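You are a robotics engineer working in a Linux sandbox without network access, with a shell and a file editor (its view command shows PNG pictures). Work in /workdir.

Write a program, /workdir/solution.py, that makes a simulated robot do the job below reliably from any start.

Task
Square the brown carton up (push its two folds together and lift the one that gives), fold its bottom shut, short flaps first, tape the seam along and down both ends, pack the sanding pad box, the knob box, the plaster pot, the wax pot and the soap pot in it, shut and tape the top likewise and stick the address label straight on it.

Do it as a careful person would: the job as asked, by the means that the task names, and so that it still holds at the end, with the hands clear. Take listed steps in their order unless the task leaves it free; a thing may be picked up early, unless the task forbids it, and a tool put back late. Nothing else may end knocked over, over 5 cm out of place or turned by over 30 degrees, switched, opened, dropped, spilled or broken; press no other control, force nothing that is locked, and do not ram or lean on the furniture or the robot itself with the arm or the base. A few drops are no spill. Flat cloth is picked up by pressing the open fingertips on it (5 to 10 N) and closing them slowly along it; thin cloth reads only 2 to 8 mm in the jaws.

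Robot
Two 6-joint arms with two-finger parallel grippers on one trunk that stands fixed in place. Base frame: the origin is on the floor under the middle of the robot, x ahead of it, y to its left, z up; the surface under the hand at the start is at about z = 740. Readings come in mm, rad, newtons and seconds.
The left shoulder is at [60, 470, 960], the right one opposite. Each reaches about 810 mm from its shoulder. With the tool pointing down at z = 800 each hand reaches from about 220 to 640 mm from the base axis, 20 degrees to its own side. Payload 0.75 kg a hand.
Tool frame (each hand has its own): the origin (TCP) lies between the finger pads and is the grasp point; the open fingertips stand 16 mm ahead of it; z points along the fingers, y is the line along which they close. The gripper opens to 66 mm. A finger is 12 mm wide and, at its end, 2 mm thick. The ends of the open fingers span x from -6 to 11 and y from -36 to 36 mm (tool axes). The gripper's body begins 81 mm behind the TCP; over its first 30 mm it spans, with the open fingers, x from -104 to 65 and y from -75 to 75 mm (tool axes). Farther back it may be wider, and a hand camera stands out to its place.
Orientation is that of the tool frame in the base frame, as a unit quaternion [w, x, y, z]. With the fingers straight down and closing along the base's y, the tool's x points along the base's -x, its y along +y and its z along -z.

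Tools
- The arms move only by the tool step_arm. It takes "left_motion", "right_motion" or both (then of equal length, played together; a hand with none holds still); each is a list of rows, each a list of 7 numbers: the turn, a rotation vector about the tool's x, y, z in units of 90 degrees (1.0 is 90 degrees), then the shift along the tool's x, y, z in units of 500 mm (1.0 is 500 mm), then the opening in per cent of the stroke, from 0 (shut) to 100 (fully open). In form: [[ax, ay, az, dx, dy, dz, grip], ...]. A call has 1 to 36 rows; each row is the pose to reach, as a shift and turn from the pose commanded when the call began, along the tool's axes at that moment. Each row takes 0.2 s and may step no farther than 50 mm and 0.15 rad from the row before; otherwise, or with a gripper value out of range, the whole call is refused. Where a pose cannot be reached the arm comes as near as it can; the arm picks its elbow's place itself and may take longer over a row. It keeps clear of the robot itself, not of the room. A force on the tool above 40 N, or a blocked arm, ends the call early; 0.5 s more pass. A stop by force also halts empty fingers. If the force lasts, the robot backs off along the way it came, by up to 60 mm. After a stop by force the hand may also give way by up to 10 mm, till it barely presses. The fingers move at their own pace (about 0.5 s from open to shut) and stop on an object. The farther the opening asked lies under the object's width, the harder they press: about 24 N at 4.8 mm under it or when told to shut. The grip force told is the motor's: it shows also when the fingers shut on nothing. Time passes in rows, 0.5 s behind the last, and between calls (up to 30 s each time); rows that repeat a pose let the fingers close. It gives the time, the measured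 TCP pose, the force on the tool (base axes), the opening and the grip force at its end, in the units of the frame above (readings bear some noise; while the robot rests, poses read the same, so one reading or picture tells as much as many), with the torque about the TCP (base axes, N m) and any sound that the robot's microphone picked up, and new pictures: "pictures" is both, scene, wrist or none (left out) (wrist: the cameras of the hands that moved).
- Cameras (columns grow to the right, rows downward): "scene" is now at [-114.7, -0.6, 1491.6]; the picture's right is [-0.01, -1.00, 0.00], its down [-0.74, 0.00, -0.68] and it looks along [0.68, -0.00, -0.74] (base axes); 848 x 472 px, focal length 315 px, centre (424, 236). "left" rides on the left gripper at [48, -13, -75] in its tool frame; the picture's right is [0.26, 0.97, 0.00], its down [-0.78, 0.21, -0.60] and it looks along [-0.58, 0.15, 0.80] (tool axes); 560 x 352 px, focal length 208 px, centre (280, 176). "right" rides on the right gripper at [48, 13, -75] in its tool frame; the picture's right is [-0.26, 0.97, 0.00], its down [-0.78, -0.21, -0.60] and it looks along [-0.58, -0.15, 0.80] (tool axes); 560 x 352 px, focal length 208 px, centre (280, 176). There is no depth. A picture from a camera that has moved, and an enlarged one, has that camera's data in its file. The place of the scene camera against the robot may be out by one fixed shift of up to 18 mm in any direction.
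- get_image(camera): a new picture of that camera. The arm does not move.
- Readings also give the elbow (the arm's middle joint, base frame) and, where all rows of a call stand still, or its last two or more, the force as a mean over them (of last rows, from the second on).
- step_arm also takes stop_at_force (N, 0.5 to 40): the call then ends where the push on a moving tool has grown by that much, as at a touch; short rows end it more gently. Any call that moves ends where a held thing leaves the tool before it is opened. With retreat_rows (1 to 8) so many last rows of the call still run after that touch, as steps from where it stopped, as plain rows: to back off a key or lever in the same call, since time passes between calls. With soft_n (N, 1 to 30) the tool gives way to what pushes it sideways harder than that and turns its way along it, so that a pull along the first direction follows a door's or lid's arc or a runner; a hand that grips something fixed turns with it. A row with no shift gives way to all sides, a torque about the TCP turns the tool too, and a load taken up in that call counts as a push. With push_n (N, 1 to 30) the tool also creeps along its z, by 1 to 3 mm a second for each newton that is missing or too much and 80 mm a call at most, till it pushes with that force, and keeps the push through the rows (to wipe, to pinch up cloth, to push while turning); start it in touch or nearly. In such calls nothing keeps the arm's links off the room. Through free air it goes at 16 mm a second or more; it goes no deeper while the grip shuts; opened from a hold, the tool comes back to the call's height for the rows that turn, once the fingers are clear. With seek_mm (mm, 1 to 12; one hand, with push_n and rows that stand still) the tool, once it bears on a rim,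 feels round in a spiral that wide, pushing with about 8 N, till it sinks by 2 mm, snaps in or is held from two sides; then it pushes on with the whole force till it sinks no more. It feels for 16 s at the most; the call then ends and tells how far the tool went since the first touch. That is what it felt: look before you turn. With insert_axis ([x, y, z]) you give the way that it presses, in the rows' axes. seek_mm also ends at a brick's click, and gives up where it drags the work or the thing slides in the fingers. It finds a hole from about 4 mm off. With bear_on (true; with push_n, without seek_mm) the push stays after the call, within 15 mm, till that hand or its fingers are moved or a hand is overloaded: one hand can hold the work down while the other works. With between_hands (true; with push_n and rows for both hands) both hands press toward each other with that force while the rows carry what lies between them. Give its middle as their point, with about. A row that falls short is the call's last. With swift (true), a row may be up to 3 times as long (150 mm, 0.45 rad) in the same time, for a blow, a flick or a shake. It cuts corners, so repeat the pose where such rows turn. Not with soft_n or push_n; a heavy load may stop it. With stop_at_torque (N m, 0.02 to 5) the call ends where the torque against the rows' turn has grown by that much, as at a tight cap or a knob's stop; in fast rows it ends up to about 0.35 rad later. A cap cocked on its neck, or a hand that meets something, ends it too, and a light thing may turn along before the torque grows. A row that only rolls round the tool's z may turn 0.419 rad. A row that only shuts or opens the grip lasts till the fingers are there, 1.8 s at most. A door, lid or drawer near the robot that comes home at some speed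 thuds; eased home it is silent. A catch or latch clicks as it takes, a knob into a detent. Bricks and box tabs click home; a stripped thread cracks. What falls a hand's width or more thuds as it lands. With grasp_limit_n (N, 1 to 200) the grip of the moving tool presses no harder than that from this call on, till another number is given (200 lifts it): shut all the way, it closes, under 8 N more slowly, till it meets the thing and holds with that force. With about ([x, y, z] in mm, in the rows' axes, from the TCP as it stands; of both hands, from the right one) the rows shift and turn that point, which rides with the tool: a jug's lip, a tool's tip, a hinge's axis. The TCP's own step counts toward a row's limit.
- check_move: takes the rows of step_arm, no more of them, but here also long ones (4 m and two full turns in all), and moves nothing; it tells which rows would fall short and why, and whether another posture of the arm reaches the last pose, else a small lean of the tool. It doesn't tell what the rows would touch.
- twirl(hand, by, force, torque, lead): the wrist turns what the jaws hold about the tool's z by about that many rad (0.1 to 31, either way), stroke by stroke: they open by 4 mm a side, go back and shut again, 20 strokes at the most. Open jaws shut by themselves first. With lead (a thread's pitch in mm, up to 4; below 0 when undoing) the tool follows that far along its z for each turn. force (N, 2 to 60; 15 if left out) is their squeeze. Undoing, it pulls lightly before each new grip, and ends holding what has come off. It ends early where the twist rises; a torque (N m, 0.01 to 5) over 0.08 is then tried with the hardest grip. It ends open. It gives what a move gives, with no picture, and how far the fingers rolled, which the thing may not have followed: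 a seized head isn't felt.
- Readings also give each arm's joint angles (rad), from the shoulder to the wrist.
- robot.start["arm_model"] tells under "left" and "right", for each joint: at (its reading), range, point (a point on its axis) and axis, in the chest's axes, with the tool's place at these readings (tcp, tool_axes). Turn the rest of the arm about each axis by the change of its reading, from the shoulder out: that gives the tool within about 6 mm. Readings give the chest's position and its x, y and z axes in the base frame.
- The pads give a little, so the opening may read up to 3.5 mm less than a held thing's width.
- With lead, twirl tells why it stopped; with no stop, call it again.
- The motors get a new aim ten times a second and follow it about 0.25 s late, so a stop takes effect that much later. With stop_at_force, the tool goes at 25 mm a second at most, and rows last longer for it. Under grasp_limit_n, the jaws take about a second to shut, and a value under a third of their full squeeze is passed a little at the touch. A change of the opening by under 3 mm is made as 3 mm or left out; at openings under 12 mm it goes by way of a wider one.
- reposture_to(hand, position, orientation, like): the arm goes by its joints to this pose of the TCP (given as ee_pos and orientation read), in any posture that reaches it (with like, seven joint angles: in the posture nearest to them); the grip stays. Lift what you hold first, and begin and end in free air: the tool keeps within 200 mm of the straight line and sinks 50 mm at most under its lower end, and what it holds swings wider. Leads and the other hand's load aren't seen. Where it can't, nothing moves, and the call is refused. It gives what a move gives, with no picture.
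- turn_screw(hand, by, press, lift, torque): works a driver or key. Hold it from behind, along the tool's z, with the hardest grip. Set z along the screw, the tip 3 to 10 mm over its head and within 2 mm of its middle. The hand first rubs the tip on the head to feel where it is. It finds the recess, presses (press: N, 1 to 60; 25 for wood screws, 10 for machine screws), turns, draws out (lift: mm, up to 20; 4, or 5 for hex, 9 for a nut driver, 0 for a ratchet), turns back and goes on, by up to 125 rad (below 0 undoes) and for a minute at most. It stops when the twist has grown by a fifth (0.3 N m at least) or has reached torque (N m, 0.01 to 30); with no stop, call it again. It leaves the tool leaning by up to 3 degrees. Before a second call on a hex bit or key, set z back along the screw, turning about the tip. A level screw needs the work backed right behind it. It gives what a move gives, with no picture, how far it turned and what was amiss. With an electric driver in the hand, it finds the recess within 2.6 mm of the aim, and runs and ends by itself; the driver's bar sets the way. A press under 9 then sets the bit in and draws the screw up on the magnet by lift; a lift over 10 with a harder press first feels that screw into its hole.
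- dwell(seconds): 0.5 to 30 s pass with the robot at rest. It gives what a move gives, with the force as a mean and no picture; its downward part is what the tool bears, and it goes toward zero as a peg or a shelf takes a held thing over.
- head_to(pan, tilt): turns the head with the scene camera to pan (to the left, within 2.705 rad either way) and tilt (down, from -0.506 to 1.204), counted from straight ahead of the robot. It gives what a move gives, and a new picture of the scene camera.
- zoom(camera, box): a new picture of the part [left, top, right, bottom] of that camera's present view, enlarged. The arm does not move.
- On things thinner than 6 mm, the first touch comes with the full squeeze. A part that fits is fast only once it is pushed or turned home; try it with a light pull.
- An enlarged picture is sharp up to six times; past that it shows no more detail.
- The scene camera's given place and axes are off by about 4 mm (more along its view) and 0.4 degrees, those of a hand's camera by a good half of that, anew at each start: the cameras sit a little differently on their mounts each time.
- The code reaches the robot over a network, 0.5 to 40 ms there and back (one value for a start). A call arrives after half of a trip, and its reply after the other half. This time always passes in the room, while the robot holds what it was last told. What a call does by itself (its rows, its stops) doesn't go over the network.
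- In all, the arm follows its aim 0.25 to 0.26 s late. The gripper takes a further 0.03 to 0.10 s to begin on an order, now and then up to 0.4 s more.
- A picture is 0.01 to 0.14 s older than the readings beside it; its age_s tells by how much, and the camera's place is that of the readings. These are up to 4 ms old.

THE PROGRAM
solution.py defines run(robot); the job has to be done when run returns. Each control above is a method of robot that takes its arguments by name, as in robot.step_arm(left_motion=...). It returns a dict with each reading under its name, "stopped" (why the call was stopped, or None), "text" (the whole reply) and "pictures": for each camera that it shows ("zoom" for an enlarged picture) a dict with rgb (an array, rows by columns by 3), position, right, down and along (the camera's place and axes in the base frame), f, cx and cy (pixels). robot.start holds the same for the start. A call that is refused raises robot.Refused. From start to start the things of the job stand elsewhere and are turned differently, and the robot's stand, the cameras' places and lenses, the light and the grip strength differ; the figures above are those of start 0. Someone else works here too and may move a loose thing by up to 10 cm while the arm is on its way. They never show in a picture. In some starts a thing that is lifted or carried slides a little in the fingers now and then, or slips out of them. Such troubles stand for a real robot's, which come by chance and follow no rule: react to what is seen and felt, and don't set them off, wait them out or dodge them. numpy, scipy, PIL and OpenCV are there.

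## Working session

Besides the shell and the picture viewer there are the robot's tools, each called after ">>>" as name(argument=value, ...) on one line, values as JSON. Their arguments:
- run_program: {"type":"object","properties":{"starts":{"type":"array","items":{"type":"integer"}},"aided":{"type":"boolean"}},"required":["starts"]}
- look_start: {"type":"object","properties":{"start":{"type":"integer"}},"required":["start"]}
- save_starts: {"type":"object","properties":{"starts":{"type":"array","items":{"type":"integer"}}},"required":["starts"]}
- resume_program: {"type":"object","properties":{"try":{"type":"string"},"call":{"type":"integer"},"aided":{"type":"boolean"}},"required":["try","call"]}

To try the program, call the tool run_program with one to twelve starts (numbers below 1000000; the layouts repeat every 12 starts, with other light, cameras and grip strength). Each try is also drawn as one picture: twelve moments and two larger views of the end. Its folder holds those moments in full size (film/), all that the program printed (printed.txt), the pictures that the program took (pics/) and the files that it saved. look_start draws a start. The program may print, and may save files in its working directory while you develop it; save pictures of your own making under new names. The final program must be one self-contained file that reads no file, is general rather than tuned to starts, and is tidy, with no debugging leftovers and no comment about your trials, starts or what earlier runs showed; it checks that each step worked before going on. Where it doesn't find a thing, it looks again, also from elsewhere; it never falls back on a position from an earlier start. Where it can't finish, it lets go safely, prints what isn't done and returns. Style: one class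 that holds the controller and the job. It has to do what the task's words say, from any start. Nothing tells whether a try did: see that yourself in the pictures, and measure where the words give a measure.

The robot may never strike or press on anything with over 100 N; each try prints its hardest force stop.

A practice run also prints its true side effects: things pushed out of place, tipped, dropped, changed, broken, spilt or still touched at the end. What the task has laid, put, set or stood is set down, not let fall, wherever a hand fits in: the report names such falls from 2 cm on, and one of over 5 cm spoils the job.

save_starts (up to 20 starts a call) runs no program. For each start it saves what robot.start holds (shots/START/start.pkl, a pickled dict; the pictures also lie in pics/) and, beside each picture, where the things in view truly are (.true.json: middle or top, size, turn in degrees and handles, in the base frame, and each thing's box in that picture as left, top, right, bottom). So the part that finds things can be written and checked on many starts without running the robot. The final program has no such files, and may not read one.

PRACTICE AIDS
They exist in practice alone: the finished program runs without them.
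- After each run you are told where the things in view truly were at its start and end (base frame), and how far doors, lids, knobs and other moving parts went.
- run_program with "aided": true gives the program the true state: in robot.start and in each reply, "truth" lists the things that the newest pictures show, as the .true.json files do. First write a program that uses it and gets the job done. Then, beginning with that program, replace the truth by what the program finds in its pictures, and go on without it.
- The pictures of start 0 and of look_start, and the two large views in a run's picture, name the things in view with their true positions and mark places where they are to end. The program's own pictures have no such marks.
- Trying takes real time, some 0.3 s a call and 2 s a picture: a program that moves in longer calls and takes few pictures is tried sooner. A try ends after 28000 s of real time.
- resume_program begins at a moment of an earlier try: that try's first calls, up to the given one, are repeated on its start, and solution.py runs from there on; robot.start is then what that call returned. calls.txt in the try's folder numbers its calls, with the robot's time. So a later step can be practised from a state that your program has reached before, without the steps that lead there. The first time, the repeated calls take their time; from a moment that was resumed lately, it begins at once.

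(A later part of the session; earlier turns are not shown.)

>>> run_program(starts=[29,39,31,36,40,42,35,49], aided=true)

```text
start 29: the program ran to its end; ended at 479 s after 261 calls; force stops 0; side effects: none; picture: runs/075_start29/film.png
truly, at the start (base frame, mm): brown carton middle [469.0, 129.0, 742.0], turned -104.0 degrees; sanding pad box middle [463.0, 427.0, 766.0], turned 1.0 degrees; brown carton inside top [426.0, 140.0, 828.0], turned -104.0 degrees; knob box middle [420.0, 338.0, 769.0], turned 1.0 degrees; plaster pot middle [419.0, 516.0, 780.0], turned 1.0 degrees; wax pot middle [506.0, 340.0, 769.0], turned 1.0 degrees; soap pot middle [506.0, 518.0, 783.0], turned 1.0 degrees; address label middle [358.0, -443.0, 815.0], turned -93.0 degrees; brown carton back bottom flap middle [337.0, -13.0, 752.0], turned to 0.0 degrees (shut 90.0, open 0.0); brown carton back wall middle [429.0, -36.0, 752.0], turned to 178.0 degrees (shut 90.0, open 0.0); brown carton back top flap middle [520.0, -58.0, 752.0], turned to 0.0 degrees (shut 90.0, open 0.0); brown carton front bottom flap middle [378.0, 152.0, 742.0], turned to 0.0 degrees (shut 90.0, open 0.0); brown carton left bottom flap middle [391.0, 185.0, 749.0], turned to 0.0 degrees (shut 90.0, open 0.0); brown carton left wall middle [478.0, 163.0, 749.0], turned to 2.0 degrees (shut 90.0, open 0.0); goods board middle [463.0, 427.0, 744.0], turned 1.0 degrees; brown carton front top flap middle [561.0, 107.0, 742.0], turned to 0.0 degrees (shut 90.0, open 0.0)
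truly, at the end (base frame, mm): brown carton middle [373.0, -110.0, 876.0], turned -29.0 degrees; sanding pad box middle [463.0, 427.0, 766.0], turned 1.0 degrees; brown carton inside top [415.0, -34.0, 921.0], turned -29.0 degrees; knob box middle [420.0, 338.0, 769.0], turned 1.0 degrees; plaster pot middle [419.0, 516.0, 780.0], turned 1.0 degrees; wax pot middle [506.0, 340.0, 769.0], turned 1.0 degrees; soap pot middle [506.0, 518.0, 783.0], turned 1.0 degrees; address label middle [358.0, -443.0, 815.0], turned -93.0 degrees; label feeder middle [384.0, -445.0, 777.0], turned -93.0 degrees; goods board middle [463.0, 427.0, 744.0], turned 1.0 degrees
truly, parts that move: brown carton back bottom flap turns from 90 (shut) to 0 (open) degrees: 0 at the start, -6.9 to 90.3 on the way, 90.2 at the end; brown carton back wall turns from 90 (shut) to 0 (open) degrees: 178 at the start, 45 to 178 on the way, 89.6 at the end; brown carton back top flap turns from 90 (shut) to 0 (open) degrees: 0 at the start, -4.1 to 1.7 on the way, 1.7 at the end; brown carton front bottom flap turns from 90 (shut) to 0 (open) degrees: 0 at the start, -7.7 to 90.3 on the way, 90.1 at the end; brown carton left bottom flap turns from 90 (shut) to 0 (open) degrees: 0 at the start, -1.2 to 106.9 on the way, 90 at the end; brown carton left wall turns from 90 (shut) to 0 (open) degrees: 2 at the start, 2 to 135 on the way, 90.4 at the end; brown carton front top flap turns from 90 (shut) to 0 (open) degrees: 0 at the start, 0 to 5.7 on the way, 2.6 at the end; brown carton left top flap turns from 90 (shut) to 0 (open) degrees: 0 at the start, -0.1 to 0 on the way, -0.1 at the end

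start 39: the program ran to its end; ended at 199 s after 101 calls; force stops 0; side effects: parcel back bottom is still touched; parcel right bottom is still touched; parcel right is still touched; picture: runs/075_start39/film.png
truly, at the start (base frame, mm): brown carton middle [434.0, 100.0, 742.0], turned -78.0 degrees; sanding pad box middle [501.0, 393.0, 766.0], turned -116.0 degrees; brown carton inside top [390.0, 91.0, 828.0], turned -78.0 degrees; knob box middle [441.0, 471.0, 769.0], turned -116.0 degrees; plaster pot middle [600.0, 391.0, 780.0], turned -116.0 degrees; wax pot middle [403.0, 393.0, 769.0], turned -116.0 degrees; soap pot middle [562.0, 313.0, 783.0], turned -116.0 degrees; address label middle [471.0, -442.0, 815.0], turned -92.0 degrees; brown carton front bottom flap middle [342.0, 80.0, 742.0], turned to 0.0 degrees (shut 90.0, open 0.0); brown carton left bottom flap middle [338.0, 115.0, 749.0], turned to 0.0 degrees (shut 90.0, open 0.0); brown carton back bottom flap middle [378.0, -86.0, 752.0], turned to 0.0 degrees (shut 90.0, open 0.0); goods board middle [501.0, 393.0, 744.0], turned -116.0 degrees; brown carton left wall middle [426.0, 134.0, 749.0], turned to 2.0 degrees (shut 90.0, open 0.0); brown carton back wall middle [470.0, -66.0, 752.0], turned to 178.0 degrees (shut 90.0, open 0.0); brown carton left top flap middle [514.0, 153.0, 749.0], turned to 0.0 degrees (shut 90.0, open 0.0); brown carton front top flap middle [525.0, 120.0, 742.0], turned to 0.0 degrees (shut 90.0, open 0.0)
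truly, at the end (base frame, mm): sanding pad box middle [501.0, 393.0, 766.0], turned -116.0 degrees; knob box middle [441.0, 471.0, 769.0], turned -116.0 degrees; plaster pot middle [600.0, 391.0, 780.0], turned -116.0 degrees; wax pot middle [403.0, 393.0, 769.0], turned -116.0 degrees; soap pot middle [562.0, 313.0, 783.0], turned -116.0 degrees; address label middle [471.0, -442.0, 815.0], turned -92.0 degrees; brown carton back wall middle [266.0, -484.0, 974.0], turned to 87.8 degrees (shut 90.0, open 0.0); brown carton right wall middle [269.0, -634.0, 952.0], turned to 92.2 degrees (shut 90.0, open 0.0); brown carton back bottom flap middle [180.0, -479.0, 937.0], turned to -1.6 degrees (shut 90.0, open 0.0); brown carton right bottom flap middle [186.0, -636.0, 918.0], turned to -9.1 degrees (shut 90.0, open 0.0); brown carton back top flap middle [351.0, -488.0, 1013.0], turned to 0.1 degrees (shut 90.0, open 0.0); brown carton right top flap middle [350.0, -639.0, 989.0], turned to 0.0 degrees (shut 90.0, open 0.0); brown carton front bottom flap middle [239.0, -563.0, 796.0], turned to 1.0 degrees (shut 90.0, open 0.0); brown carton left wall middle [322.0, -417.0, 857.0], turned to 92.2 degrees (shut 90.0, open 0.0); brown carton left bottom flap middle [241.0, -412.0, 820.0], turned to -0.1 degrees (shut 90.0, open 0.0); brown carton left top flap middle [404.0, -421.0, 894.0], turned to 0.0 degrees (shut 90.0, open 0.0)
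truly, parts that move: brown carton front bottom flap turns from 90 (shut) to 0 (open) degrees: 0 at the start, 0 to 1.6 on the way, 1 at the end; brown carton left bottom flap turns from 90 (shut) to 0 (open) degrees: 0 at the start, -0.1 to 0 on the way, -0.1 at the end; brown carton back bottom flap turns from 90 (shut) to 0 (open) degrees: 0 at the start, -2.6 to 0.1 on the way, -1.6 at the end; brown carton left wall turns from 90 (shut) to 0 (open) degrees: 2 at the start, 2 to 135 on the way, 92.2 at the end; brown carton back wall turns from 90 (shut) to 0 (open) degrees: 178 at the start, 45 to 178 on the way, 87.8 at the end; brown carton left top flap turns from 90 (shut) to 0 (open) degrees: 0 at the start, 0 to 0.1 on the way, 0 at the end; brown carton front top flap turns from 90 (shut) to 0 (open) degrees: 0 at the start, 0 to 0.1 on the way, 0.1 at the end; brown carton back top flap turns from 90 (shut) to 0 (open) degrees: 0 at the start, 0 to 0.1 on the way, 0.1 at the end

start 31: the program ran to its end; ended at 333 s after 176 calls; force stops 0; side effects: none; picture: runs/075_start31/film.png
truly, at the start (base frame, mm): sanding pad box middle [400.0, 382.0, 766.0], turned -179.0 degrees; brown carton inside top [429.0, 80.0, 828.0], turned -107.0 degrees; knob box middle [443.0, 471.0, 769.0], turned -179.0 degrees; plaster pot middle [443.0, 293.0, 780.0], turned -179.0 degrees; wax pot middle [357.0, 470.0, 769.0], turned -179.0 degrees; soap pot middle [356.0, 292.0, 783.0], turned -179.0 degrees; address label middle [447.0, -448.0, 815.0], turned -84.0 degrees; brown carton back bottom flap middle [332.0, -68.0, 752.0], turned to 0.0 degrees (shut 90.0, open 0.0); brown carton back wall middle [421.0, -96.0, 752.0],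 turned to 178.0 degrees (shut 90.0, open 0.0); brown carton front bottom flap middle [381.0, 94.0, 742.0], turned to 0.0 degrees (shut 90.0, open 0.0); brown carton back top flap middle [511.0, -123.0, 752.0], turned to 0.0 degrees (shut 90.0, open 0.0); brown carton left bottom flap middle [395.0, 127.0, 749.0], turned to 0.0 degrees (shut 90.0, open 0.0); brown carton left wall middle [481.0, 100.0, 749.0], turned to 2.0 degrees (shut 90.0, open 0.0); goods board middle [400.0, 382.0, 744.0], turned -179.0 degrees; brown carton front top flap middle [561.0, 39.0, 742.0], turned to 0.0 degrees (shut 90.0, open 0.0); red tape gun middle [422.0, -298.0, 769.0], turned 0.0 degrees
truly, at the end (base frame, mm): brown carton middle [443.0, -67.0, 876.0], turned -8.0 degrees; sanding pad box middle [400.0, 382.0, 766.0], turned -179.0 degrees; brown carton inside top [455.0, 19.0, 921.0], turned -8.0 degrees; knob box middle [443.0, 471.0, 769.0], turned -179.0 degrees; plaster pot middle [443.0, 293.0, 780.0], turned -179.0 degrees; wax pot middle [357.0, 470.0, 769.0], turned -179.0 degrees; soap pot middle [356.0, 292.0, 783.0], turned -179.0 degrees; address label middle [447.0, -448.0, 815.0], turned -84.0 degrees; label feeder middle [473.0, -445.0, 777.0], turned -84.0 degrees; goods board middle [400.0, 382.0, 744.0], turned -179.0 degrees; red tape gun middle [422.0, -298.0, 769.0], turned 0.0 degrees
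truly, parts that move: brown carton back bottom flap turns from 90 (shut) to 0 (open) degrees: 0 at the start, -6.7 to 19.9 on the way, 7.6 at the end; brown carton back wall turns from 90 (shut) to 0 (open) degrees: 178 at the start, 45 to 178 on the way, 90.1 at the end; brown carton front bottom flap turns from 90 (shut) to 0 (open) degrees: 0 at the start, -7.8 to 60.7 on the way, 20.4 at the end; brown carton back top flap turns from 90 (shut) to 0 (open) degrees: 0 at the start, 0 to 1.3 on the way, 0.9 at the end; brown carton left bottom flap turns from 90 (shut) to 0 (open) degrees: 0 at the start, -0.8 to 106.9 on the way, 82.9 at the end; brown carton left wall turns from 90 (shut) to 0 (open) degrees: 2 at the start, 2 to 135 on the way, 89.9 at the end; brown carton front top flap turns from 90 (shut) to 0 (open) degrees: 0 at the start, -7.7 to 1.2 on the way, -0.3 at the end; brown carton left top flap turns from 90 (shut) to 0 (open) degrees: 0 at the start, -0.1 to 0 on the way, -0.1 at the end

start 36: the program ran to its end; ended at 544 s after 292 calls; force stops 0; side effects: none; picture: runs/075_start36/film.png
truly, at the start (base frame, mm): brown carton middle [427.0, 73.0, 742.0], turned -74.0 degrees; sanding pad box middle [494.0, 369.0, 766.0], turned 124.0 degrees; brown carton inside top [384.0, 61.0, 828.0], turned -74.0 degrees; knob box middle [591.0, 381.0, 769.0], turned 124.0 degrees; plaster pot middle [442.0, 284.0, 780.0], turned 124.0 degrees; wax pot middle [543.0, 453.0, 769.0], turned 124.0 degrees; soap pot middle [394.0, 357.0, 783.0], turned 124.0 degrees; address label middle [449.0, -447.0, 815.0], turned -85.0 degrees; brown carton front bottom flap middle [337.0, 47.0, 742.0], turned to 0.0 degrees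 (shut 90.0, open 0.0); brown carton left bottom flap middle [331.0, 82.0, 749.0], turned to 0.0 degrees (shut 90.0, open 0.0); brown carton back bottom flap middle [383.0, -116.0, 752.0], turned to 0.0 degrees (shut 90.0, open 0.0); goods board middle [494.0, 369.0, 744.0], turned 124.0 degrees; brown carton left wall middle [418.0, 106.0, 749.0], turned to 2.0 degrees (shut 90.0, open 0.0); brown carton back wall middle [473.0, -91.0, 752.0], turned to 178.0 degrees (shut 90.0, open 0.0); brown carton front top flap middle [518.0, 98.0, 742.0], turned to 0.0 degrees (shut 90.0, open 0.0); brown carton left top flap middle [504.0, 131.0, 749.0], turned to 0.0 degrees (shut 90.0, open 0.0)
truly, at the end (base frame, mm): brown carton middle [367.0, -118.0, 876.0], turned -29.0 degrees; sanding pad box middle [494.0, 369.0, 766.0], turned 124.0 degrees; brown carton inside top [410.0, -42.0, 921.0], turned -29.0 degrees; knob box middle [591.0, 381.0, 769.0], turned 124.0 degrees; plaster pot middle [442.0, 284.0, 780.0], turned 124.0 degrees; wax pot middle [543.0, 453.0, 769.0], turned 124.0 degrees; soap pot middle [394.0, 357.0, 783.0], turned 124.0 degrees; address label middle [449.0, -447.0, 815.0], turned -85.0 degrees; label feeder middle [475.0, -445.0, 777.0], turned -85.0 degrees; goods board middle [494.0, 369.0, 744.0], turned 124.0 degrees
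truly, parts that move: brown carton front bottom flap turns from 90 (shut) to 0 (open) degrees: 0 at the start, -8.3 to 90.3 on the way, 90.2 at the end; brown carton left bottom flap turns from 90 (shut) to 0 (open) degrees: 0 at the start, -1.1 to 107 on the way, 89.9 at the end; brown carton back bottom flap turns from 90 (shut) to 0 (open) degrees: 0 at the start, -7.2 to 90.3 on the way, 90.2 at the end; brown carton left wall turns from 90 (shut) to 0 (open) degrees: 2 at the start, 2 to 135 on the way, 89.1 at the end; brown carton back wall turns from 90 (shut) to 0 (open) degrees: 178 at the start, 45 to 178 on the way, 90.9 at the end; brown carton front top flap turns from 90 (shut) to 0 (open) degrees: 0 at the start, -3.6 to 1.8 on the way, 0.3 at the end; brown carton left top flap turns from 90 (shut) to 0 (open) degrees: 0 at the start, -0.1 to 0 on the way, -0.1 at the end; brown carton back top flap turns from 90 (shut) to 0 (open) degrees: 0 at the start, -3.2 to 1.5 on the way, 1 at the end

start 40: the program ran to its end; ended at 559 s after 298 calls; force stops 0; side effects: none; picture: runs/075_start40/film.png
truly, at the start (base frame, mm): brown carton middle [429.0, 63.0, 742.0], turned -96.0 degrees; sanding pad box middle [489.0, 376.0, 766.0], turned -14.0 degrees; brown carton inside top [384.0, 68.0, 828.0], turned -96.0 degrees; knob box middle [425.0, 301.0, 769.0], turned -14.0 degrees; plaster pot middle [469.0, 473.0, 780.0], turned -14.0 degrees; wax pot middle [508.0, 280.0, 769.0], turned -14.0 degrees; soap pot middle [554.0, 452.0, 783.0], turned -14.0 degrees; address label middle [494.0, -502.0, 815.0], turned -94.0 degrees; brown carton back bottom flap middle [316.0, -95.0, 752.0], turned to 0.0 degrees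 (shut 90.0, open 0.0); brown carton back wall middle [410.0, -105.0, 752.0], turned to 178.0 degrees (shut 90.0, open 0.0); goods board middle [489.0, 376.0, 744.0], turned -14.0 degrees; brown carton front bottom flap middle [335.0, 74.0, 742.0], turned to 0.0 degrees (shut 90.0, open 0.0); brown carton back top flap middle [503.0, -116.0, 752.0], turned to 0.0 degrees (shut 90.0, open 0.0); brown carton left bottom flap middle [343.0, 108.0, 749.0], turned to 0.0 degrees (shut 90.0, open 0.0); brown carton left wall middle [432.0, 98.0, 749.0], turned to 2.0 degrees (shut 90.0, open 0.0); brown carton front top flap middle [522.0, 53.0, 742.0], turned to 0.0 degrees (shut 90.0, open 0.0)
truly, at the end (base frame, mm): brown carton middle [372.0, -117.0, 876.0], turned -28.0 degrees; sanding pad box middle [489.0, 376.0, 766.0], turned -14.0 degrees; brown carton inside top [413.0, -41.0, 921.0], turned -28.0 degrees; knob box middle [425.0, 301.0, 769.0], turned -14.0 degrees; plaster pot middle [469.0, 473.0, 780.0], turned -14.0 degrees; wax pot middle [508.0, 280.0, 769.0], turned -14.0 degrees; soap pot middle [554.0, 452.0, 783.0], turned -14.0 degrees; address label middle [494.0, -502.0, 815.0], turned -94.0 degrees; label feeder middle [520.0, -504.0, 777.0], turned -94.0 degrees; red tape gun middle [430.0, -328.0, 769.0], turned -1.0 degrees; goods board middle [489.0, 376.0, 744.0], turned -14.0 degrees
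truly, parts that move: brown carton back bottom flap turns from 90 (shut) to 0 (open) degrees: 0 at the start, -7.1 to 90.3 on the way, 90.2 at the end; brown carton back wall turns from 90 (shut) to 0 (open) degrees: 178 at the start, 45 to 178 on the way, 91.7 at the end; brown carton front bottom flap turns from 90 (shut) to 0 (open) degrees: 0 at the start, -8.2 to 90.3 on the way, 90.2 at the end; brown carton back top flap turns from 90 (shut) to 0 (open) degrees: 0 at the start, -3.8 to 1.4 on the way, 1 at the end; brown carton left bottom flap turns from 90 (shut) to 0 (open) degrees: 0 at the start, -1 to 107.3 on the way, 89.9 at the end; brown carton left wall turns from 90 (shut) to 0 (open) degrees: 2 at the start, 2 to 135 on the way, 88.3 at the end; brown carton front top flap turns from 90 (shut) to 0 (open) degrees: 0 at the start, -6.2 to 3.1 on the way, 0.4 at the end; brown carton left top flap turns from 90 (shut) to 0 (open) degrees: 0 at the start, -0.1 to 0 on the way, -0.1 at the end

start 42: the program ran to its end; ended at 323 s after 169 calls; force stops 0; side effects: none; picture: runs/075_start42/film.png
truly, at the start (base frame, mm): brown carton middle [435.0, 80.0, 742.0], turned -90.0 degrees; sanding pad box middle [567.0, 392.0, 766.0], turned 114.0 degrees; brown carton inside top [390.0, 80.0, 828.0], turned -90.0 degrees; knob box middle [665.0, 388.0, 769.0], turned 114.0 degrees; plaster pot middle [502.0, 317.0, 780.0], turned 114.0 degrees; wax pot middle [630.0, 466.0, 769.0], turned 114.0 degrees; soap pot middle [467.0, 396.0, 783.0], turned 114.0 degrees; address label middle [439.0, -445.0, 815.0], turned -90.0 degrees; brown carton back bottom flap middle [341.0, -90.0, 752.0], turned to 0.0 degrees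 (shut 90.0, open 0.0); brown carton back wall middle [435.0, -90.0, 752.0], turned to 178.0 degrees (shut 90.0, open 0.0); brown carton front bottom flap middle [341.0, 80.0, 742.0], turned to 0.0 degrees (shut 90.0, open 0.0); brown carton left bottom flap middle [345.0, 115.0, 749.0], turned to 0.0 degrees (shut 90.0, open 0.0); brown carton left wall middle [435.0, 115.0, 749.0], turned to 2.0 degrees (shut 90.0, open 0.0); brown carton back top flap middle [529.0, -90.0, 752.0], turned to 0.0 degrees (shut 90.0, open 0.0); brown carton front top flap middle [529.0, 80.0, 742.0], turned to 0.0 degrees (shut 90.0, open 0.0); brown carton left top flap middle [525.0, 115.0, 749.0], turned to 0.0 degrees (shut 90.0, open 0.0)
truly, at the end (base frame, mm): brown carton middle [442.0, -65.0, 876.0], turned -9.0 degrees; sanding pad box middle [567.0, 392.0, 766.0], turned 114.0 degrees; brown carton inside top [456.0, 21.0, 921.0], turned -9.0 degrees; knob box middle [665.0, 388.0, 769.0], turned 114.0 degrees; plaster pot middle [502.0, 317.0, 780.0], turned 114.0 degrees; wax pot middle [630.0, 466.0, 769.0], turned 114.0 degrees; soap pot middle [467.0, 396.0, 783.0], turned 114.0 degrees; address label middle [439.0, -445.0, 815.0], turned -90.0 degrees; label feeder middle [465.0, -445.0, 777.0], turned -90.0 degrees; red tape gun middle [454.0, -300.0, 769.0], turned 0.0 degrees
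truly, parts that move: brown carton back bottom flap turns from 90 (shut) to 0 (open) degrees: 0 at the start, -7.1 to 20.7 on the way, 8 at the end; brown carton back wall turns from 90 (shut) to 0 (open) degrees: 178 at the start, 45 to 178 on the way, 90.1 at the end; brown carton front bottom flap turns from 90 (shut) to 0 (open) degrees: 0 at the start, -8.7 to 62.5 on the way, 22 at the end; brown carton left bottom flap turns from 90 (shut) to 0 (open) degrees: 0 at the start, -0.2 to 107.2 on the way, 83.4 at the end; brown carton left wall turns from 90 (shut) to 0 (open) degrees: 2 at the start, 2 to 135 on the way, 89.9 at the end; brown carton back top flap turns from 90 (shut) to 0 (open) degrees: 0 at the start, -0.1 to 1.1 on the way, 0.6 at the end; brown carton front top flap turns from 90 (shut) to 0 (open) degrees: 0 at the start, -9.1 to 1.2 on the way, -0.2 at the end; brown carton left top flap turns from 90 (shut) to 0 (open) degrees: 0 at the start, -0.1 to 0 on the way, -0.1 at the end

start 35: the program ran to its end; ended at 472 s after 262 calls; force stops 0; side effects: none; picture: runs/075_start35/film.png
truly, at the start (base frame, mm): brown carton middle [453.0, 77.0, 742.0], turned -96.0 degrees; sanding pad box middle [461.0, 391.0, 766.0], turned 32.0 degrees; brown carton inside top [409.0, 82.0, 828.0], turned -96.0 degrees; knob box middle [470.0, 293.0, 769.0], turned 32.0 degrees; plaster pot middle [378.0, 446.0, 780.0], turned 32.0 degrees; wax pot middle [543.0, 338.0, 769.0], turned 32.0 degrees; soap pot middle [452.0, 491.0, 783.0], turned 32.0 degrees; address label middle [414.0, -449.0, 815.0], turned -93.0 degrees; label feeder middle [440.0, -450.0, 777.0], turned -93.0 degrees; goods board middle [461.0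, 391.0, 744.0], turned 32.0 degrees; red tape gun middle [417.0, -298.0, 769.0], turned 1.0 degrees; brown carton left bottom flap middle [368.0, 122.0, 749.0], turned to 0.0 degrees (shut 90.0, open 0.0); brown carton left wall middle [457.0, 112.0, 749.0], turned to 2.0 degrees (shut 90.0, open 0.0); blue work shorts middle [744.0, -477.0, 773.0], its own corners (two of the hem, then the upper outer ends) [[734.0, -522.0, 741.0], [863.0, -513.0, 741.0], [862.0, -409.0, 746.0], [714.0, -383.0, 742.0]], the middle of its top edge [820.0, -456.0, 741.0], 18% lying open; brown carton left top flap middle [546.0, 102.0, 749.0], turned to 0.0 degrees (shut 90.0, open 0.0); brown carton front bottom flap middle [360.0, 87.0, 742.0], turned to 0.0 degrees (shut 90.0, open 0.0)
truly, at the end (base frame, mm): brown carton middle [382.0, -108.0, 876.0], turned -29.0 degrees; sanding pad box middle [461.0, 391.0, 766.0], turned 32.0 degrees; brown carton inside top [424.0, -32.0, 921.0], turned -29.0 degrees; knob box middle [470.0, 293.0, 769.0], turned 32.0 degrees; plaster pot middle [378.0, 446.0, 780.0], turned 32.0 degrees; wax pot middle [543.0, 338.0, 769.0], turned 32.0 degrees; soap pot middle [452.0, 491.0, 783.0], turned 32.0 degrees; address label middle [414.0, -449.0, 815.0], turned -93.0 degrees; label feeder middle [440.0, -450.0, 777.0], turned -93.0 degrees; goods board middle [461.0, 391.0, 744.0], turned 32.0 degrees; red tape gun middle [416.0, -297.0, 769.0], turned -1.0 degrees
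truly, parts that move: brown carton left bottom flap turns from 90 (shut) to 0 (open) degrees: 0 at the start, -1.1 to 106.8 on the way, 89.9 at the end; brown carton left wall turns from 90 (shut) to 0 (open) degrees: 2 at the start, 2 to 135 on the way, 90.7 at the end; brown carton left top flap turns from 90 (shut) to 0 (open) degrees: 0 at the start, -0.1 to 0 on the way, -0.1 at the end; brown carton front bottom flap turns from 90 (shut) to 0 (open) degrees: 0 at the start, -7.3 to 90.3 on the way, 90.2 at the end; brown carton right top flap turns from 90 (shut) to 0 (open) degrees: -0 at the start, -0 to -0 on the way, 0 at the end; brown carton back top flap turns from 90 (shut) to 0 (open) degrees: 0 at the start, -2.7 to 1.5 on the way, 1.4 at the end; brown carton front top flap turns from 90 (shut) to 0 (open) degrees: 0 at the start, -1.4 to 3 on the way, 0.5 at the end; brown carton back wall turns from 90 (shut) to 0 (open) degrees: 178 at the start, 45 to 178 on the way, 89.3 at the end

start 49: the program ran to its end; ended at 466 s after 256 calls; force stops 0; side effects: none; picture: runs/075_start49/film.png
truly, at the start (base frame, mm): brown carton middle [484.0, 84.0, 742.0], turned -88.0 degrees; sanding pad box middle [564.0, 388.0, 766.0], turned 111.0 degrees; brown carton inside top [440.0, 82.0, 828.0], turned -88.0 degrees; knob box middle [662.0, 378.0, 769.0], turned 111.0 degrees; plaster pot middle [495.0, 316.0, 780.0], turned 111.0 degrees; wax pot middle [632.0, 458.0, 769.0], turned 111.0 degrees; soap pot middle [464.0, 398.0, 783.0], turned 111.0 degrees; address label middle [457.0, -440.0, 815.0], turned -95.0 degrees; goods board middle [564.0, 388.0, 744.0], turned 111.0 degrees; brown carton back bottom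 flap middle [397.0, -89.0, 752.0], turned to 0.0 degrees (shut 90.0, open 0.0); brown carton front bottom flap middle [391.0, 80.0, 742.0], turned to 0.0 degrees (shut 90.0, open 0.0); brown carton left bottom flap middle [393.0, 116.0, 749.0], turned to 0.0 degrees (shut 90.0, open 0.0); brown carton back wall middle [491.0, -86.0, 752.0], turned to 178.0 degrees (shut 90.0, open 0.0); brown carton left wall middle [483.0, 119.0, 749.0], turned to 2.0 degrees (shut 90.0, open 0.0); brown carton left top flap middle [573.0, 123.0, 749.0], turned to 0.0 degrees (shut 90.0, open 0.0); red tape gun middle [436.0, -273.0, 769.0], turned -5.0 degrees
truly, at the end (base frame, mm): brown carton middle [371.0, -107.0, 876.0], turned -31.0 degrees; sanding pad box middle [564.0, 388.0, 766.0], turned 111.0 degrees; brown carton inside top [415.0, -33.0, 921.0], turned -31.0 degrees; knob box middle [662.0, 378.0, 769.0], turned 111.0 degrees; plaster pot middle [495.0, 316.0, 780.0], turned 111.0 degrees; wax pot middle [632.0, 458.0, 769.0], turned 111.0 degrees; soap pot middle [464.0, 398.0, 783.0], turned 111.0 degrees; address label middle [457.0, -440.0, 815.0], turned -95.0 degrees; label feeder middle [483.0, -442.0, 777.0], turned -95.0 degrees; red tape gun middle [434.0, -273.0, 769.0], turned -6.0 degrees
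truly, parts that move: brown carton back bottom flap turns from 90 (shut) to 0 (open) degrees: 0 at the start, -7.8 to 90.3 on the way, 90.2 at the end; brown carton front bottom flap turns from 90 (shut) to 0 (open) degrees: 0 at the start, -8.6 to 90.3 on the way, 90.2 at the end; brown carton left bottom flap turns from 90 (shut) to 0 (open) degrees: 0 at the start, -0.5 to 107 on the way, 89.9 at the end; brown carton back wall turns from 90 (shut) to 0 (open) degrees: 178 at the start, 45 to 178 on the way, 89.3 at the end; brown carton left wall turns from 90 (shut) to 0 (open) degrees: 2 at the start, 2 to 135 on the way, 90.7 at the end; brown carton left top flap turns from 90 (shut) to 0 (open) degrees: 0 at the start, 0 to 0 on the way, -0 at the end; brown carton back top flap turns from 90 (shut) to 0 (open) degrees: 0 at the start, -2.9 to 1.3 on the way, 0.4 at the end; brown carton front top flap turns from 90 (shut) to 0 (open) degrees: 0 at the start, -2.5 to 2.5 on the way, 0.7 at the end
```

```bash
cd /workdir; for s in 29 39 31 36 40 42 35 49; do echo "S$s"; grep -E "Trying|FAILED|tape [LR]" runs/075_start$s/log.txt | cut -c1-150 | uniq -c | head -8; done; for s in 31 42 36 29; do echo S$s;  awk '/== step 4 /{p=1} /== step 5 /{p=0} p' runs/075_start$s/log.txt | grep -v withdraw | grep -v resemb | sed -n '5,20p'| cut -c1-210; done
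```

```text
S29
      1       tape L ##############...
      1       tape R #################
S39
      1 Trying to square the carton up: the opened carton is not seen.
      1 Trying to square the carton up: the flat carton is not seen.
S31
      1 Trying to shut and tape the bottom: stopped in row 8 (left hand): the arm was blocked; the commanded pose is now the measured one.
      1 Trying to shut and tape the bottom: the work lies out of reach.
S36
      1 Trying to shut and tape the bottom: the long flaps are not shut.
      1       tape L ##############...
      1       tape R ################.
S40
      1 Trying to shut and tape the bottom: the long flaps are not shut.
      1       tape L ###############..
      1       tape R ###############..
S42
      1 Trying to shut and tape the bottom: stopped in row 8 (left hand): the arm was blocked; the commanded pose is now the measured one.
      1 Trying to shut and tape the bottom: the work lies out of reach.
S35
      1       tape L ##############...
      1       tape R ################.
S49
      1       tape L #############....
      1       tape R #################
S31
[125] fold_short_flaps:28 | l(-70,-63,192) e(4,1,-5)1d F(2,-4,14) w66 | r(69,-73,192) e(-6,-2,-4)3d F(1,4,14) w64 || (339,-111,876)-38/90 bb-1.4 fb5 lb107 lw90 rb108
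[127] fold_short_flaps:29 | r(62,-44,197) e(-10,-0,-3)3d F(-11,-4,14) w51 || (341,-110,876)-38/90 bb-1.4 fb59 lb107 lw90 rb104
[129] fold_short_flaps:30 | l(-134,-62,219) e(4,-2,2)1d F(1,-7,-3) w66 || (341,-108,876)-38/90 bb-1.4 fb60 ft-2.0 lb88 lw91 rb104
[131] fold_short_flaps:31 | l(-66,-44,231) e(1,-1,4)1d F(2,-5,0) w0 || (341,-108,876)-38/90 bb-1.4 fb60 ft-2.0 lb88 lw91 rb104
[134] fold_short_flaps:33 | l(-66,-41,218) e(-1,-4,3)1d F(-1,-4,9) w0 || (342,-108,876)-38/90 bb-1.4 fb61 ft-2.2 lb88 lw91 rb104
   [136] MOVED brown carton (342,-108,876) -38.0 -> (377,-93,876) -53.0 90
[136] fold_short_flaps:34 | l(-68,-30,191) e(-0,0,-0)1d F(-1,0,12) w0 | r(131,-37,231) e(-0,-1,4)0d F(4,2,-1) w66 || (377,-93,876)-53/90 bb-1.3 fb33 ft-0.9 lb82 lw92 rb88
[138] fold_short_flaps:35 | r(140,-59,314) e(-1,-2,-2)1d F(-0,1,-4) w66 || (377,-93,876)-53/90 bb-1.3 fb32 ft-0.9 lb82 lw92 rb88
[141] fold_short_flaps:37 | l(-69,-60,242) e(1,2,-6)1d F(-2,7,-2) w0 || (375,-90,876)-54/90 bb-1.3 fb32 ft-0.9 lb82 lw92 rb88
[143] fold_short_flaps:38 | l(-119,-50,322) e(-2,1,-6)1d F(1,-0,-3) w0 | r(164,-132,338) e(0,-3,2)0d F(10,4,2) w66 || (375,-90,876)-54/90 bb-1.3 fb32 lb82 lw92 rb88
[146] see carton (448,-41)-52.3 0.44  | true (444,-36)-54.0
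== saved c4 at call 148 t 264.0 wall 555
S42
[120] fold_short_flaps:28 | l(-72,-63,192) e(2,3,-4)1d F(2,-4,14) w66 | r(69,-68,191) e(-3,2,-5)3d F(-3,0,16) w65 || (336,-113,876)-38/90 bb-1.4 fb4 lb107 lw90 rb108
[122] fold_short_flaps:29 | r(60,-41,197) e(-9,4,-3)4d F(-4,-2,15) w50 || (338,-111,876)-38/90 bb-1.4 fb59 lb107 lw90 rb102
[124] fold_short_flaps:30 | l(-136,-61,219) e(2,0,1)1d F(1,-6,-1) w66 || (337,-106,876)-40/90 bb-1.4 fb62 ft-2.4 lb87 lw92 rb104
[126] fold_short_flaps:31 | l(-69,-43,229) e(-1,1,2)1d F(2,-7,0) w0 || (337,-106,876)-40/90 bb-1.4 fb62 ft-2.4 lb87 lw92 rb104
[128] fold_short_flaps:33 | l(-66,-34,219) e(4,2,4)1d F(-1,-3,6) w0 || (337,-106,876)-40/90 bb-1.4 fb62 ft-2.4 lb87 lw92 rb104
   [130] MOVED brown carton (337,-106,876) -40.0 -> (376,-95,876) -53.0 90
[130] fold_short_flaps:34 | l(-68,-28,192) e(1,1,1)1d F(-1,3,10) w0 | r(128,-37,227) e(-2,2,0)1d F(-5,-1,0) w66 || (376,-95,876)-53/90 bb-1.4 fb34 ft-1.5 lb82 lw92 rb88
[132] fold_short_flaps:35 | r(139,-57,313) e(-1,1,-3)1d F(2,1,-2) w66 || (376,-95,876)-53/90 bb-1.3 fb33 ft-1.5 lb82 lw92 rb88
[135] fold_short_flaps:37 | l(-68,-58,246) e(2,3,-2)1d F(-3,7,-0) w0 || (374,-93,876)-54/90 bb-1.3 fb33 ft-1.4 lb82 lw92 rb88
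[137] fold_short_flaps:38 | l(-118,-49,326) e(-1,1,-2)1d F(0,0,-4) w0 | r(162,-130,337) e(1,-0,1)1d F(10,2,2) w66 || (374,-93,876)-54/90 bb-1.3 fb33 lb82 lw92 rb88
[140] see carton (443,-42)-52.6 0.44  | true (442,-39)-54.0
== saved c4 at call 142 t 256.9 wall 557
S36
[118] fold_short_flaps:28 | l(-73,-64,195) e(1,2,-1)1d F(1,-4,17) w65 | r(69,-70,191) e(-5,1,-5)3d F(-5,0,15) w64 || (343,-113,876)-40/90 bb-1.4 fb3.2 lb107 lw91 rb108
[120] fold_short_flaps:29 | r(60,-43,200) e(-10,2,-0)4d F(-11,-5,16) w49 || (345,-110,876)-40/90 bb-1.4 fb59 lb107 lw91 rb99
[122] fold_short_flaps:30 | l(-138,-61,217) e(1,2,-1)1d F(2,-6,-2) w66 || (344,-108,876)-40/90 bb-1.4 fb65 ft-1.3 lb93 lw92 rb104
[124] fold_short_flaps:31 | l(-67,-43,228) e(1,0,1)1d F(2,-7,0) w0 || (344,-108,876)-40/90 bb-1.4 fb65 ft-1.4 lb92 lw92 rb104
[126] fold_short_flaps:33 | l(-67,-36,217) e(2,1,3)1d F(0,-3,6) w0 || (344,-108,876)-40/90 bb-1.4 fb66 ft-1.5 lb92 lw92 rb104
   [128] MOVED brown carton (344,-108,876) -40.0 -> (385,-94,876) -55.0 90
[128] fold_short_flaps:34 | l(-73,-27,178) e(-2,5,-12)1d F(-1,0,3) w0 | r(128,-35,226) e(-2,2,-1)0d F(5,1,-2) w66 || (385,-94,876)-55/90 bb-1.3 fb35 ft-1.2 lb83 lw92 rb89
[130] fold_short_flaps:35 | r(139,-58,316) e(-2,-0,0)0d F(-1,0,-3) w66 || (385,-93,876)-55/90 bb-1.3 fb35 ft-1.2 lb83 lw92 rb89
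[133] fold_short_flaps:37 | l(-68,-59,245) e(1,2,-3)0d F(-2,8,-1) w0 || (386,-93,876)-55/90 bb-1.3 fb34 ft-1.2 lb83 lw92 rb89
[135] fold_short_flaps:38 | l(-116,-48,327) e(1,1,-1)1d F(1,-2,-2) w0 | r(160,-130,337) e(-1,0,1)0d F(9,2,2) w66 || (386,-93,876)-55/90 bb-1.3 fb34 lb83 lw92 rb89
[138] see carton (454,-37)-52.6 0.47  | true (455,-40)-55.0
== saved c4 at call 140 t 255.3 wall 562
S29
[119] fold_short_flaps:28 | l(-72,-63,193) e(3,2,-3)1d F(2,-4,16) w64 | r(71,-69,191) e(-2,-1,-4)3d F(-4,-1,16) w64 || (341,-108,876)-39/90 bb-1.4 fb5 lb107 lw90 rb108
[121] fold_short_flaps:29 | r(59,-40,203) e(-9,5,2)3d F(1,2,20) w49 || (342,-106,876)-39/90 bb-1.4 fb58 lb107 lw90 rb93
[123] fold_short_flaps:30 | l(-139,-63,218) e(-1,1,1)0d F(1,-6,-2) w66 || (341,-107,876)-40/90 bb-1.4 fb68 ft2.8 lb88 lw92 rb104
[125] fold_short_flaps:31 | l(-69,-43,229) e(-1,1,1)0d F(3,-6,0) w0 || (341,-107,876)-40/90 bb-1.4 fb69 ft2.8 lb88 lw92 rb104
[127] fold_short_flaps:33 | l(-68,-35,216) e(2,2,1)1d F(-1,-2,4) w0 || (342,-107,876)-40/90 bb-1.4 fb69 ft2.7 lb88 lw92 rb104
   [129] MOVED brown carton (342,-107,876) -40.0 -> (383,-94,876) -55.0 90
[129] fold_short_flaps:34 | l(-68,-28,193) e(1,2,2)1d F(-1,1,11) w0 | r(125,-33,222) e(-3,5,-4)1d F(1,2,-3) w66 || (383,-94,876)-55/90 bb-1.4 fb40 ft2.0 lb84 lw92 rb89
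[131] fold_short_flaps:35 | r(140,-53,312) e(1,2,-3)0d F(12,5,2) w66 || (383,-94,876)-55/90 bb-1.4 fb37 ft2.0 lb83 lw92 rb89
[134] fold_short_flaps:37 | l(-70,-60,246) e(-0,3,-2)0d F(-2,7,-2) w0 || (380,-93,876)-55/90 bb-1.3 fb37 ft2.7 lb83 lw92 rb89
[136] fold_short_flaps:38 | l(-118,-47,325) e(-0,2,-3)1d F(1,0,-4) w0 | r(160,-129,335) e(0,0,-0)0d F(9,2,1) w66 || (380,-93,876)-55/90 bb-1.3 fb37 lb83 lw92 rb89
[139] see carton (455,-39)-54.4 0.46  | true (450,-41)-55.0
== saved c4 at call 141 t 262.4 wall 549
```

```bash
cd /workdir && awk '/== step 2 /{p=1} p' runs/075_start39/log.txt | cut -c1-200 | head -40; tail -n 32 runs/075_start39/calls.txt | cut -c1-150; cat src/50_square.py
```

```text
== step 2 square the carton up
[39] see sanding pad box (508,389)63.8 (447,466)62.6 (606,388)0.0 (409,389)0.0 (566,309)0.0 0.74  | true (501,393)-116.0
[40] see tape gun (448,-286)-1.2 0.65  | true (445,-288)-1.0
[41] see flat carton (457,16)-77.9 0.60  | true (434,100)-78.0
[44] unmoved slide_flat 0.57 0.57
[51] see flat carton (438,26)-88.6 0.63  | true (431,112)-89.0
[57] unmoved open_flat 0.55 0.55
   [58] STOPPED stopped in row 7 (left hand): the force on the tool changed by as much as was asked; the commanded pose now lies on the row's line, as far along as the tool got
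   [59] STOPPED stopped in row 7 (right hand): the force on the tool changed by as much as was asked; the commanded pose now lies on the row's line, as far along as the tool got
[83] see opened carton None 0.21  | true (408,-236)-106.0
[87] see opened carton None 0.20  | true (409,-236)-106.0
Trying to square the carton up: the opened carton is not seen.
[87] withdraw:0 | l(-556,-216,258) e(-1,-0,-0)1d F(3,1,3) w66 | r(557,-238,261) e(4,-0,3)2d F(4,1,3) w66
[93] withdraw:1 | l(-557,-215,255) e(-1,1,-3)1d F(-1,1,2) w66 | r(559,-240,260) e(2,-2,2)1d F(2,-2,2) w66
[95] see sanding pad box (507,389)64.7 (447,466)62.6 (606,388)0.0 (409,389)0.0 (566,309)0.0 0.75  | true (501,393)-116.0
[96] see tape gun (449,-286)-1.6 0.40  | true (445,-288)-1.0
[97] see flat carton None 0.14  | true (323,-565)-105.0
[101] see flat carton None 0.22  | true (323,-565)-105.0
Trying to square the carton up: the flat carton is not seen.
== gave up
70 109.5 s step_arm
71 111.0 s step_arm
72 111.9 s step_arm
73 117.5 s step_arm
74 118.2 s step_arm
75 119.7 s step_arm
76 121.2 s step_arm
77 122.4 s step_arm
78 125.1 s step_arm
79 150.6 s dwell
80 155.0 s step_arm
81 156.5 s step_arm
82 160.2 s step_arm
83 160.2 s zoom
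84 167.1 s step_arm
85 168.6 s dwell
86 168.6 s get_image
87 173.5 s step_arm
88 175.2 s zoom
89 176.0 s step_arm
90 177.7 s step_arm
91 179.4 s step_arm
92 180.6 s step_arm
93 181.7 s step_arm
94 181.7 s zoom
95 181.7 s zoom
96 183.4 s zoom
97 185.6 s zoom
98 192.2 s step_arm
99 193.7 s dwell
100 193.7 s get_image
101 198.8 s step_arm

    # ---------------------------------------------------------------- squaring up

    @staticmethod
    def poke(flat, hand, along, height, lean=15, grip=100.0, push=0 * Z):
        """The outer fingertip so far from the flat carton's left fold, with the hand leaning outwards."""
        side, u = SIDE[hand], flat.R[:, 0]
        R = frame(heading(azimuth_of(u) + 90 - 90 * side, 90 - lean), y=-u)
        return tip_at(flat.p + flat.R @ vec(along - 120, -36, height), R, grip, push, vec(2, 0.33 * side * grip, 16))

    def room_to_square(self, flat, goods, gun):
        """How near the hands and the folds come to other things when the carton is opened where it lies."""
        ways = [self.poke(flat, *stage) for stage in (('left', -9, 4), ('left', 14, 0, 30), ('right', 419, 8))]
        hands = np.concatenate([way.p + hand_outline(66) @ way.R.T for way in ways])
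        folds = flat.p + np.array(list(product((-120, 291), range(-135, 136, 15), [0]))) @ flat.R.T
        return min(room_round(goods + gun, hands), room_round(goods, folds) - 25, room_round(gun, folds) + 4)

    def slide_flat(self, flat, goal):
        """Press two fingertips on the flat carton and draw it over the table."""
        def tips(f, above, force=0.0):
            R = turn(Z, f * azimuth_of(flat.R.T @ goal.R[:, 0])) @ flat.R
            return {hand: tip_at(flat.p + f * (goal.p - flat.p) + R @ vec(along, 0, height + above),
                                 R @ frame(heading(90, 80), x=-Y), 0.0, -force * Z)
                    for hand, along, height in zip(HANDS, (-85, 240), (8, 13))}

        self.enter(**self.per_hand([tips(0, 120), tips(0, 0), tips(1, 0)]), grip=0.0)
        self.move(**tips(0, 15))
        self.settle(*HANDS, within=3)
        self.check_carton_unmoved()
        self.move(**self.per_hand([tips(0, 0), tips(0, 0, 6)]), step=6)
        self.move(**tips(1, 0, 6), step=8)
        for _ in range(2):
            self.shift(**{hand: (way.p - self.pose(hand)[0]) * (X + Y) for hand, way in tips(1, 0).items()}, step=4)
        self.move(**self.per_hand([tips(1, 8), tips(1, 120)]))
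        self.park()

    def make_room(self):
        """Slide the flat carton to where the hands fit beside both folds."""
        goods, gun = list(self.see_goods(GOODS).items()), self.see_gun()
        gun = [(part, Way(gun.p + gun.R @ place, gun.R)) for part, place in GUN_PARTS]
        places = [standing_at(*place) for place in product(range(420, 460, 8), range(20, 140, 4), range(-99, -83, 3))]
        goal = max(places, key=lambda place: min(self.room_to_square(place, goods, gun), 20)
                   - 0.1 * abs(place.p[0] - 436) - 0.4 * abs(azimuth_of(place.R[:, 0]) + 90))
        enough = min(self.room_to_square(goal, goods, gun) - 5, 8)
        for _ in range(3):
            flat = self.see_flat()
            near = np.linalg.norm(flat.p - goal.p) < 12 and abs(azimuth_of(flat.R.T @ goal.R[:, 0])) < 3
            if near and self.room_to_square(flat, goods, gun) > enough:
                return flat
            self.slide_flat(flat, goal)
        return self.see_flat()

    def open_flat(self, flat):
        """Push the folds together, lift the right one, and bend the walls over until they stay square."""
        u, table = flat.R[:, 0], dict.fromkeys(HANDS, 0.0)

        def poke(hand, along, height, *arguments, **options):
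            return self.poke(flat, hand, along, height + table[hand], *arguments, **options)

        def outer_tip(hand):
            return self.point(hand, vec(2, 33 * SIDE[hand], 16))

        def opened(angle, force, lean=43, grip=0.0):
            c, s = np.cos(np.radians(angle)), np.sin(np.radians(angle))
            slid = np.clip(175 - (62 * c / s if 170 * s > 62 else 170 * c), 2, 100)
            return dict(left=poke('left', slid - 2 * s, 3 - min(angle / 4, 4), lean, grip, force * u),
                        right=poke('right', slid + 240 + 170 * c, 4 + 170 * s,
                                   push=-force * unit((240 + 170 * c) * u + 170 * s * Z)))

        paths = {hand: [poke(hand, along, height) for height in (130, 14)] for hand, along in zip(HANDS, (-9, 419))}
        self.enter(**paths, grip=100.0)
        self.move(**paths)
        self.settle(*HANDS)
        self.check_carton_unmoved()
        for hand in HANDS:
            if not self.touch(hand, -30 * Z):
                raise Trouble('the table is not felt beside the carton')
            table[hand] = outer_tip(hand)[2] - TABLE
        for off in (9, 1):
            self.move(poke('left', -off, 3), poke('right', 410 + off, 10), step=3)
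            self.settle(*HANDS, within=0.8)
        for force in (4, 12):
            self.move(Way(push=force * u), Way(push=-force * u))
        apart = np.linalg.norm(outer_tip('left') - outer_tip('right'))
        first = [opened(*stage, 100) for stage in ((2, 12, 15), (7, 12, 15), (12, 10, 22), (20, 8, 30), (28, 6, 38))]
        self.move(**self.per_hand(first[1:]), step=6)
        if np.linalg.norm(outer_tip('left') - outer_tip('right')) > apart - 5:
            self.move(**self.per_hand(first[::-1]), step=8)
            self.move(**{hand: path[::-1] for hand, path in paths.items()}, step=10)
            raise Trouble('the carton only tilts')
        self.move(**opened(35, 4, 43, 100), step=8)
        self.move(**opened(35, 4), ramp=True)
        self.move(**self.per_hand([opened(*stage) for stage in ((50, 2), (70, 1), (90, 0), (100, 0))]), step=8)
        self.move(right=Way(push=-4 * Z))
        self.move(Way(self.arms['left'].way.p - 25 * u + 8 * Z), opened(110, 0)['right']._replace(push=-4 * Z), step=6)
        self.shift(left=-30 * u + 120 * Z)
        self.shift(left=-60 * u + 60 * Z)
        self.move(right=[opened(angle, 0)['right']._replace(push=-4 * Z) for angle in (120, 130, 136)], step=8)
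        self.wait(25)
        self.move(right=[opened(angle, 0)['right'] for angle in (125, 110, 95, 80)], step=10)
        self.shift(right=90 * u + 80 * Z)
        self.park()
        self.carton = Way(flat.p + 105 * u, flat.R)

    def square_up(self):
        self.open_flat(self.make_room())
        if self.see_sleeve() < 74:
            raise Trouble('the carton does not stay square')
```

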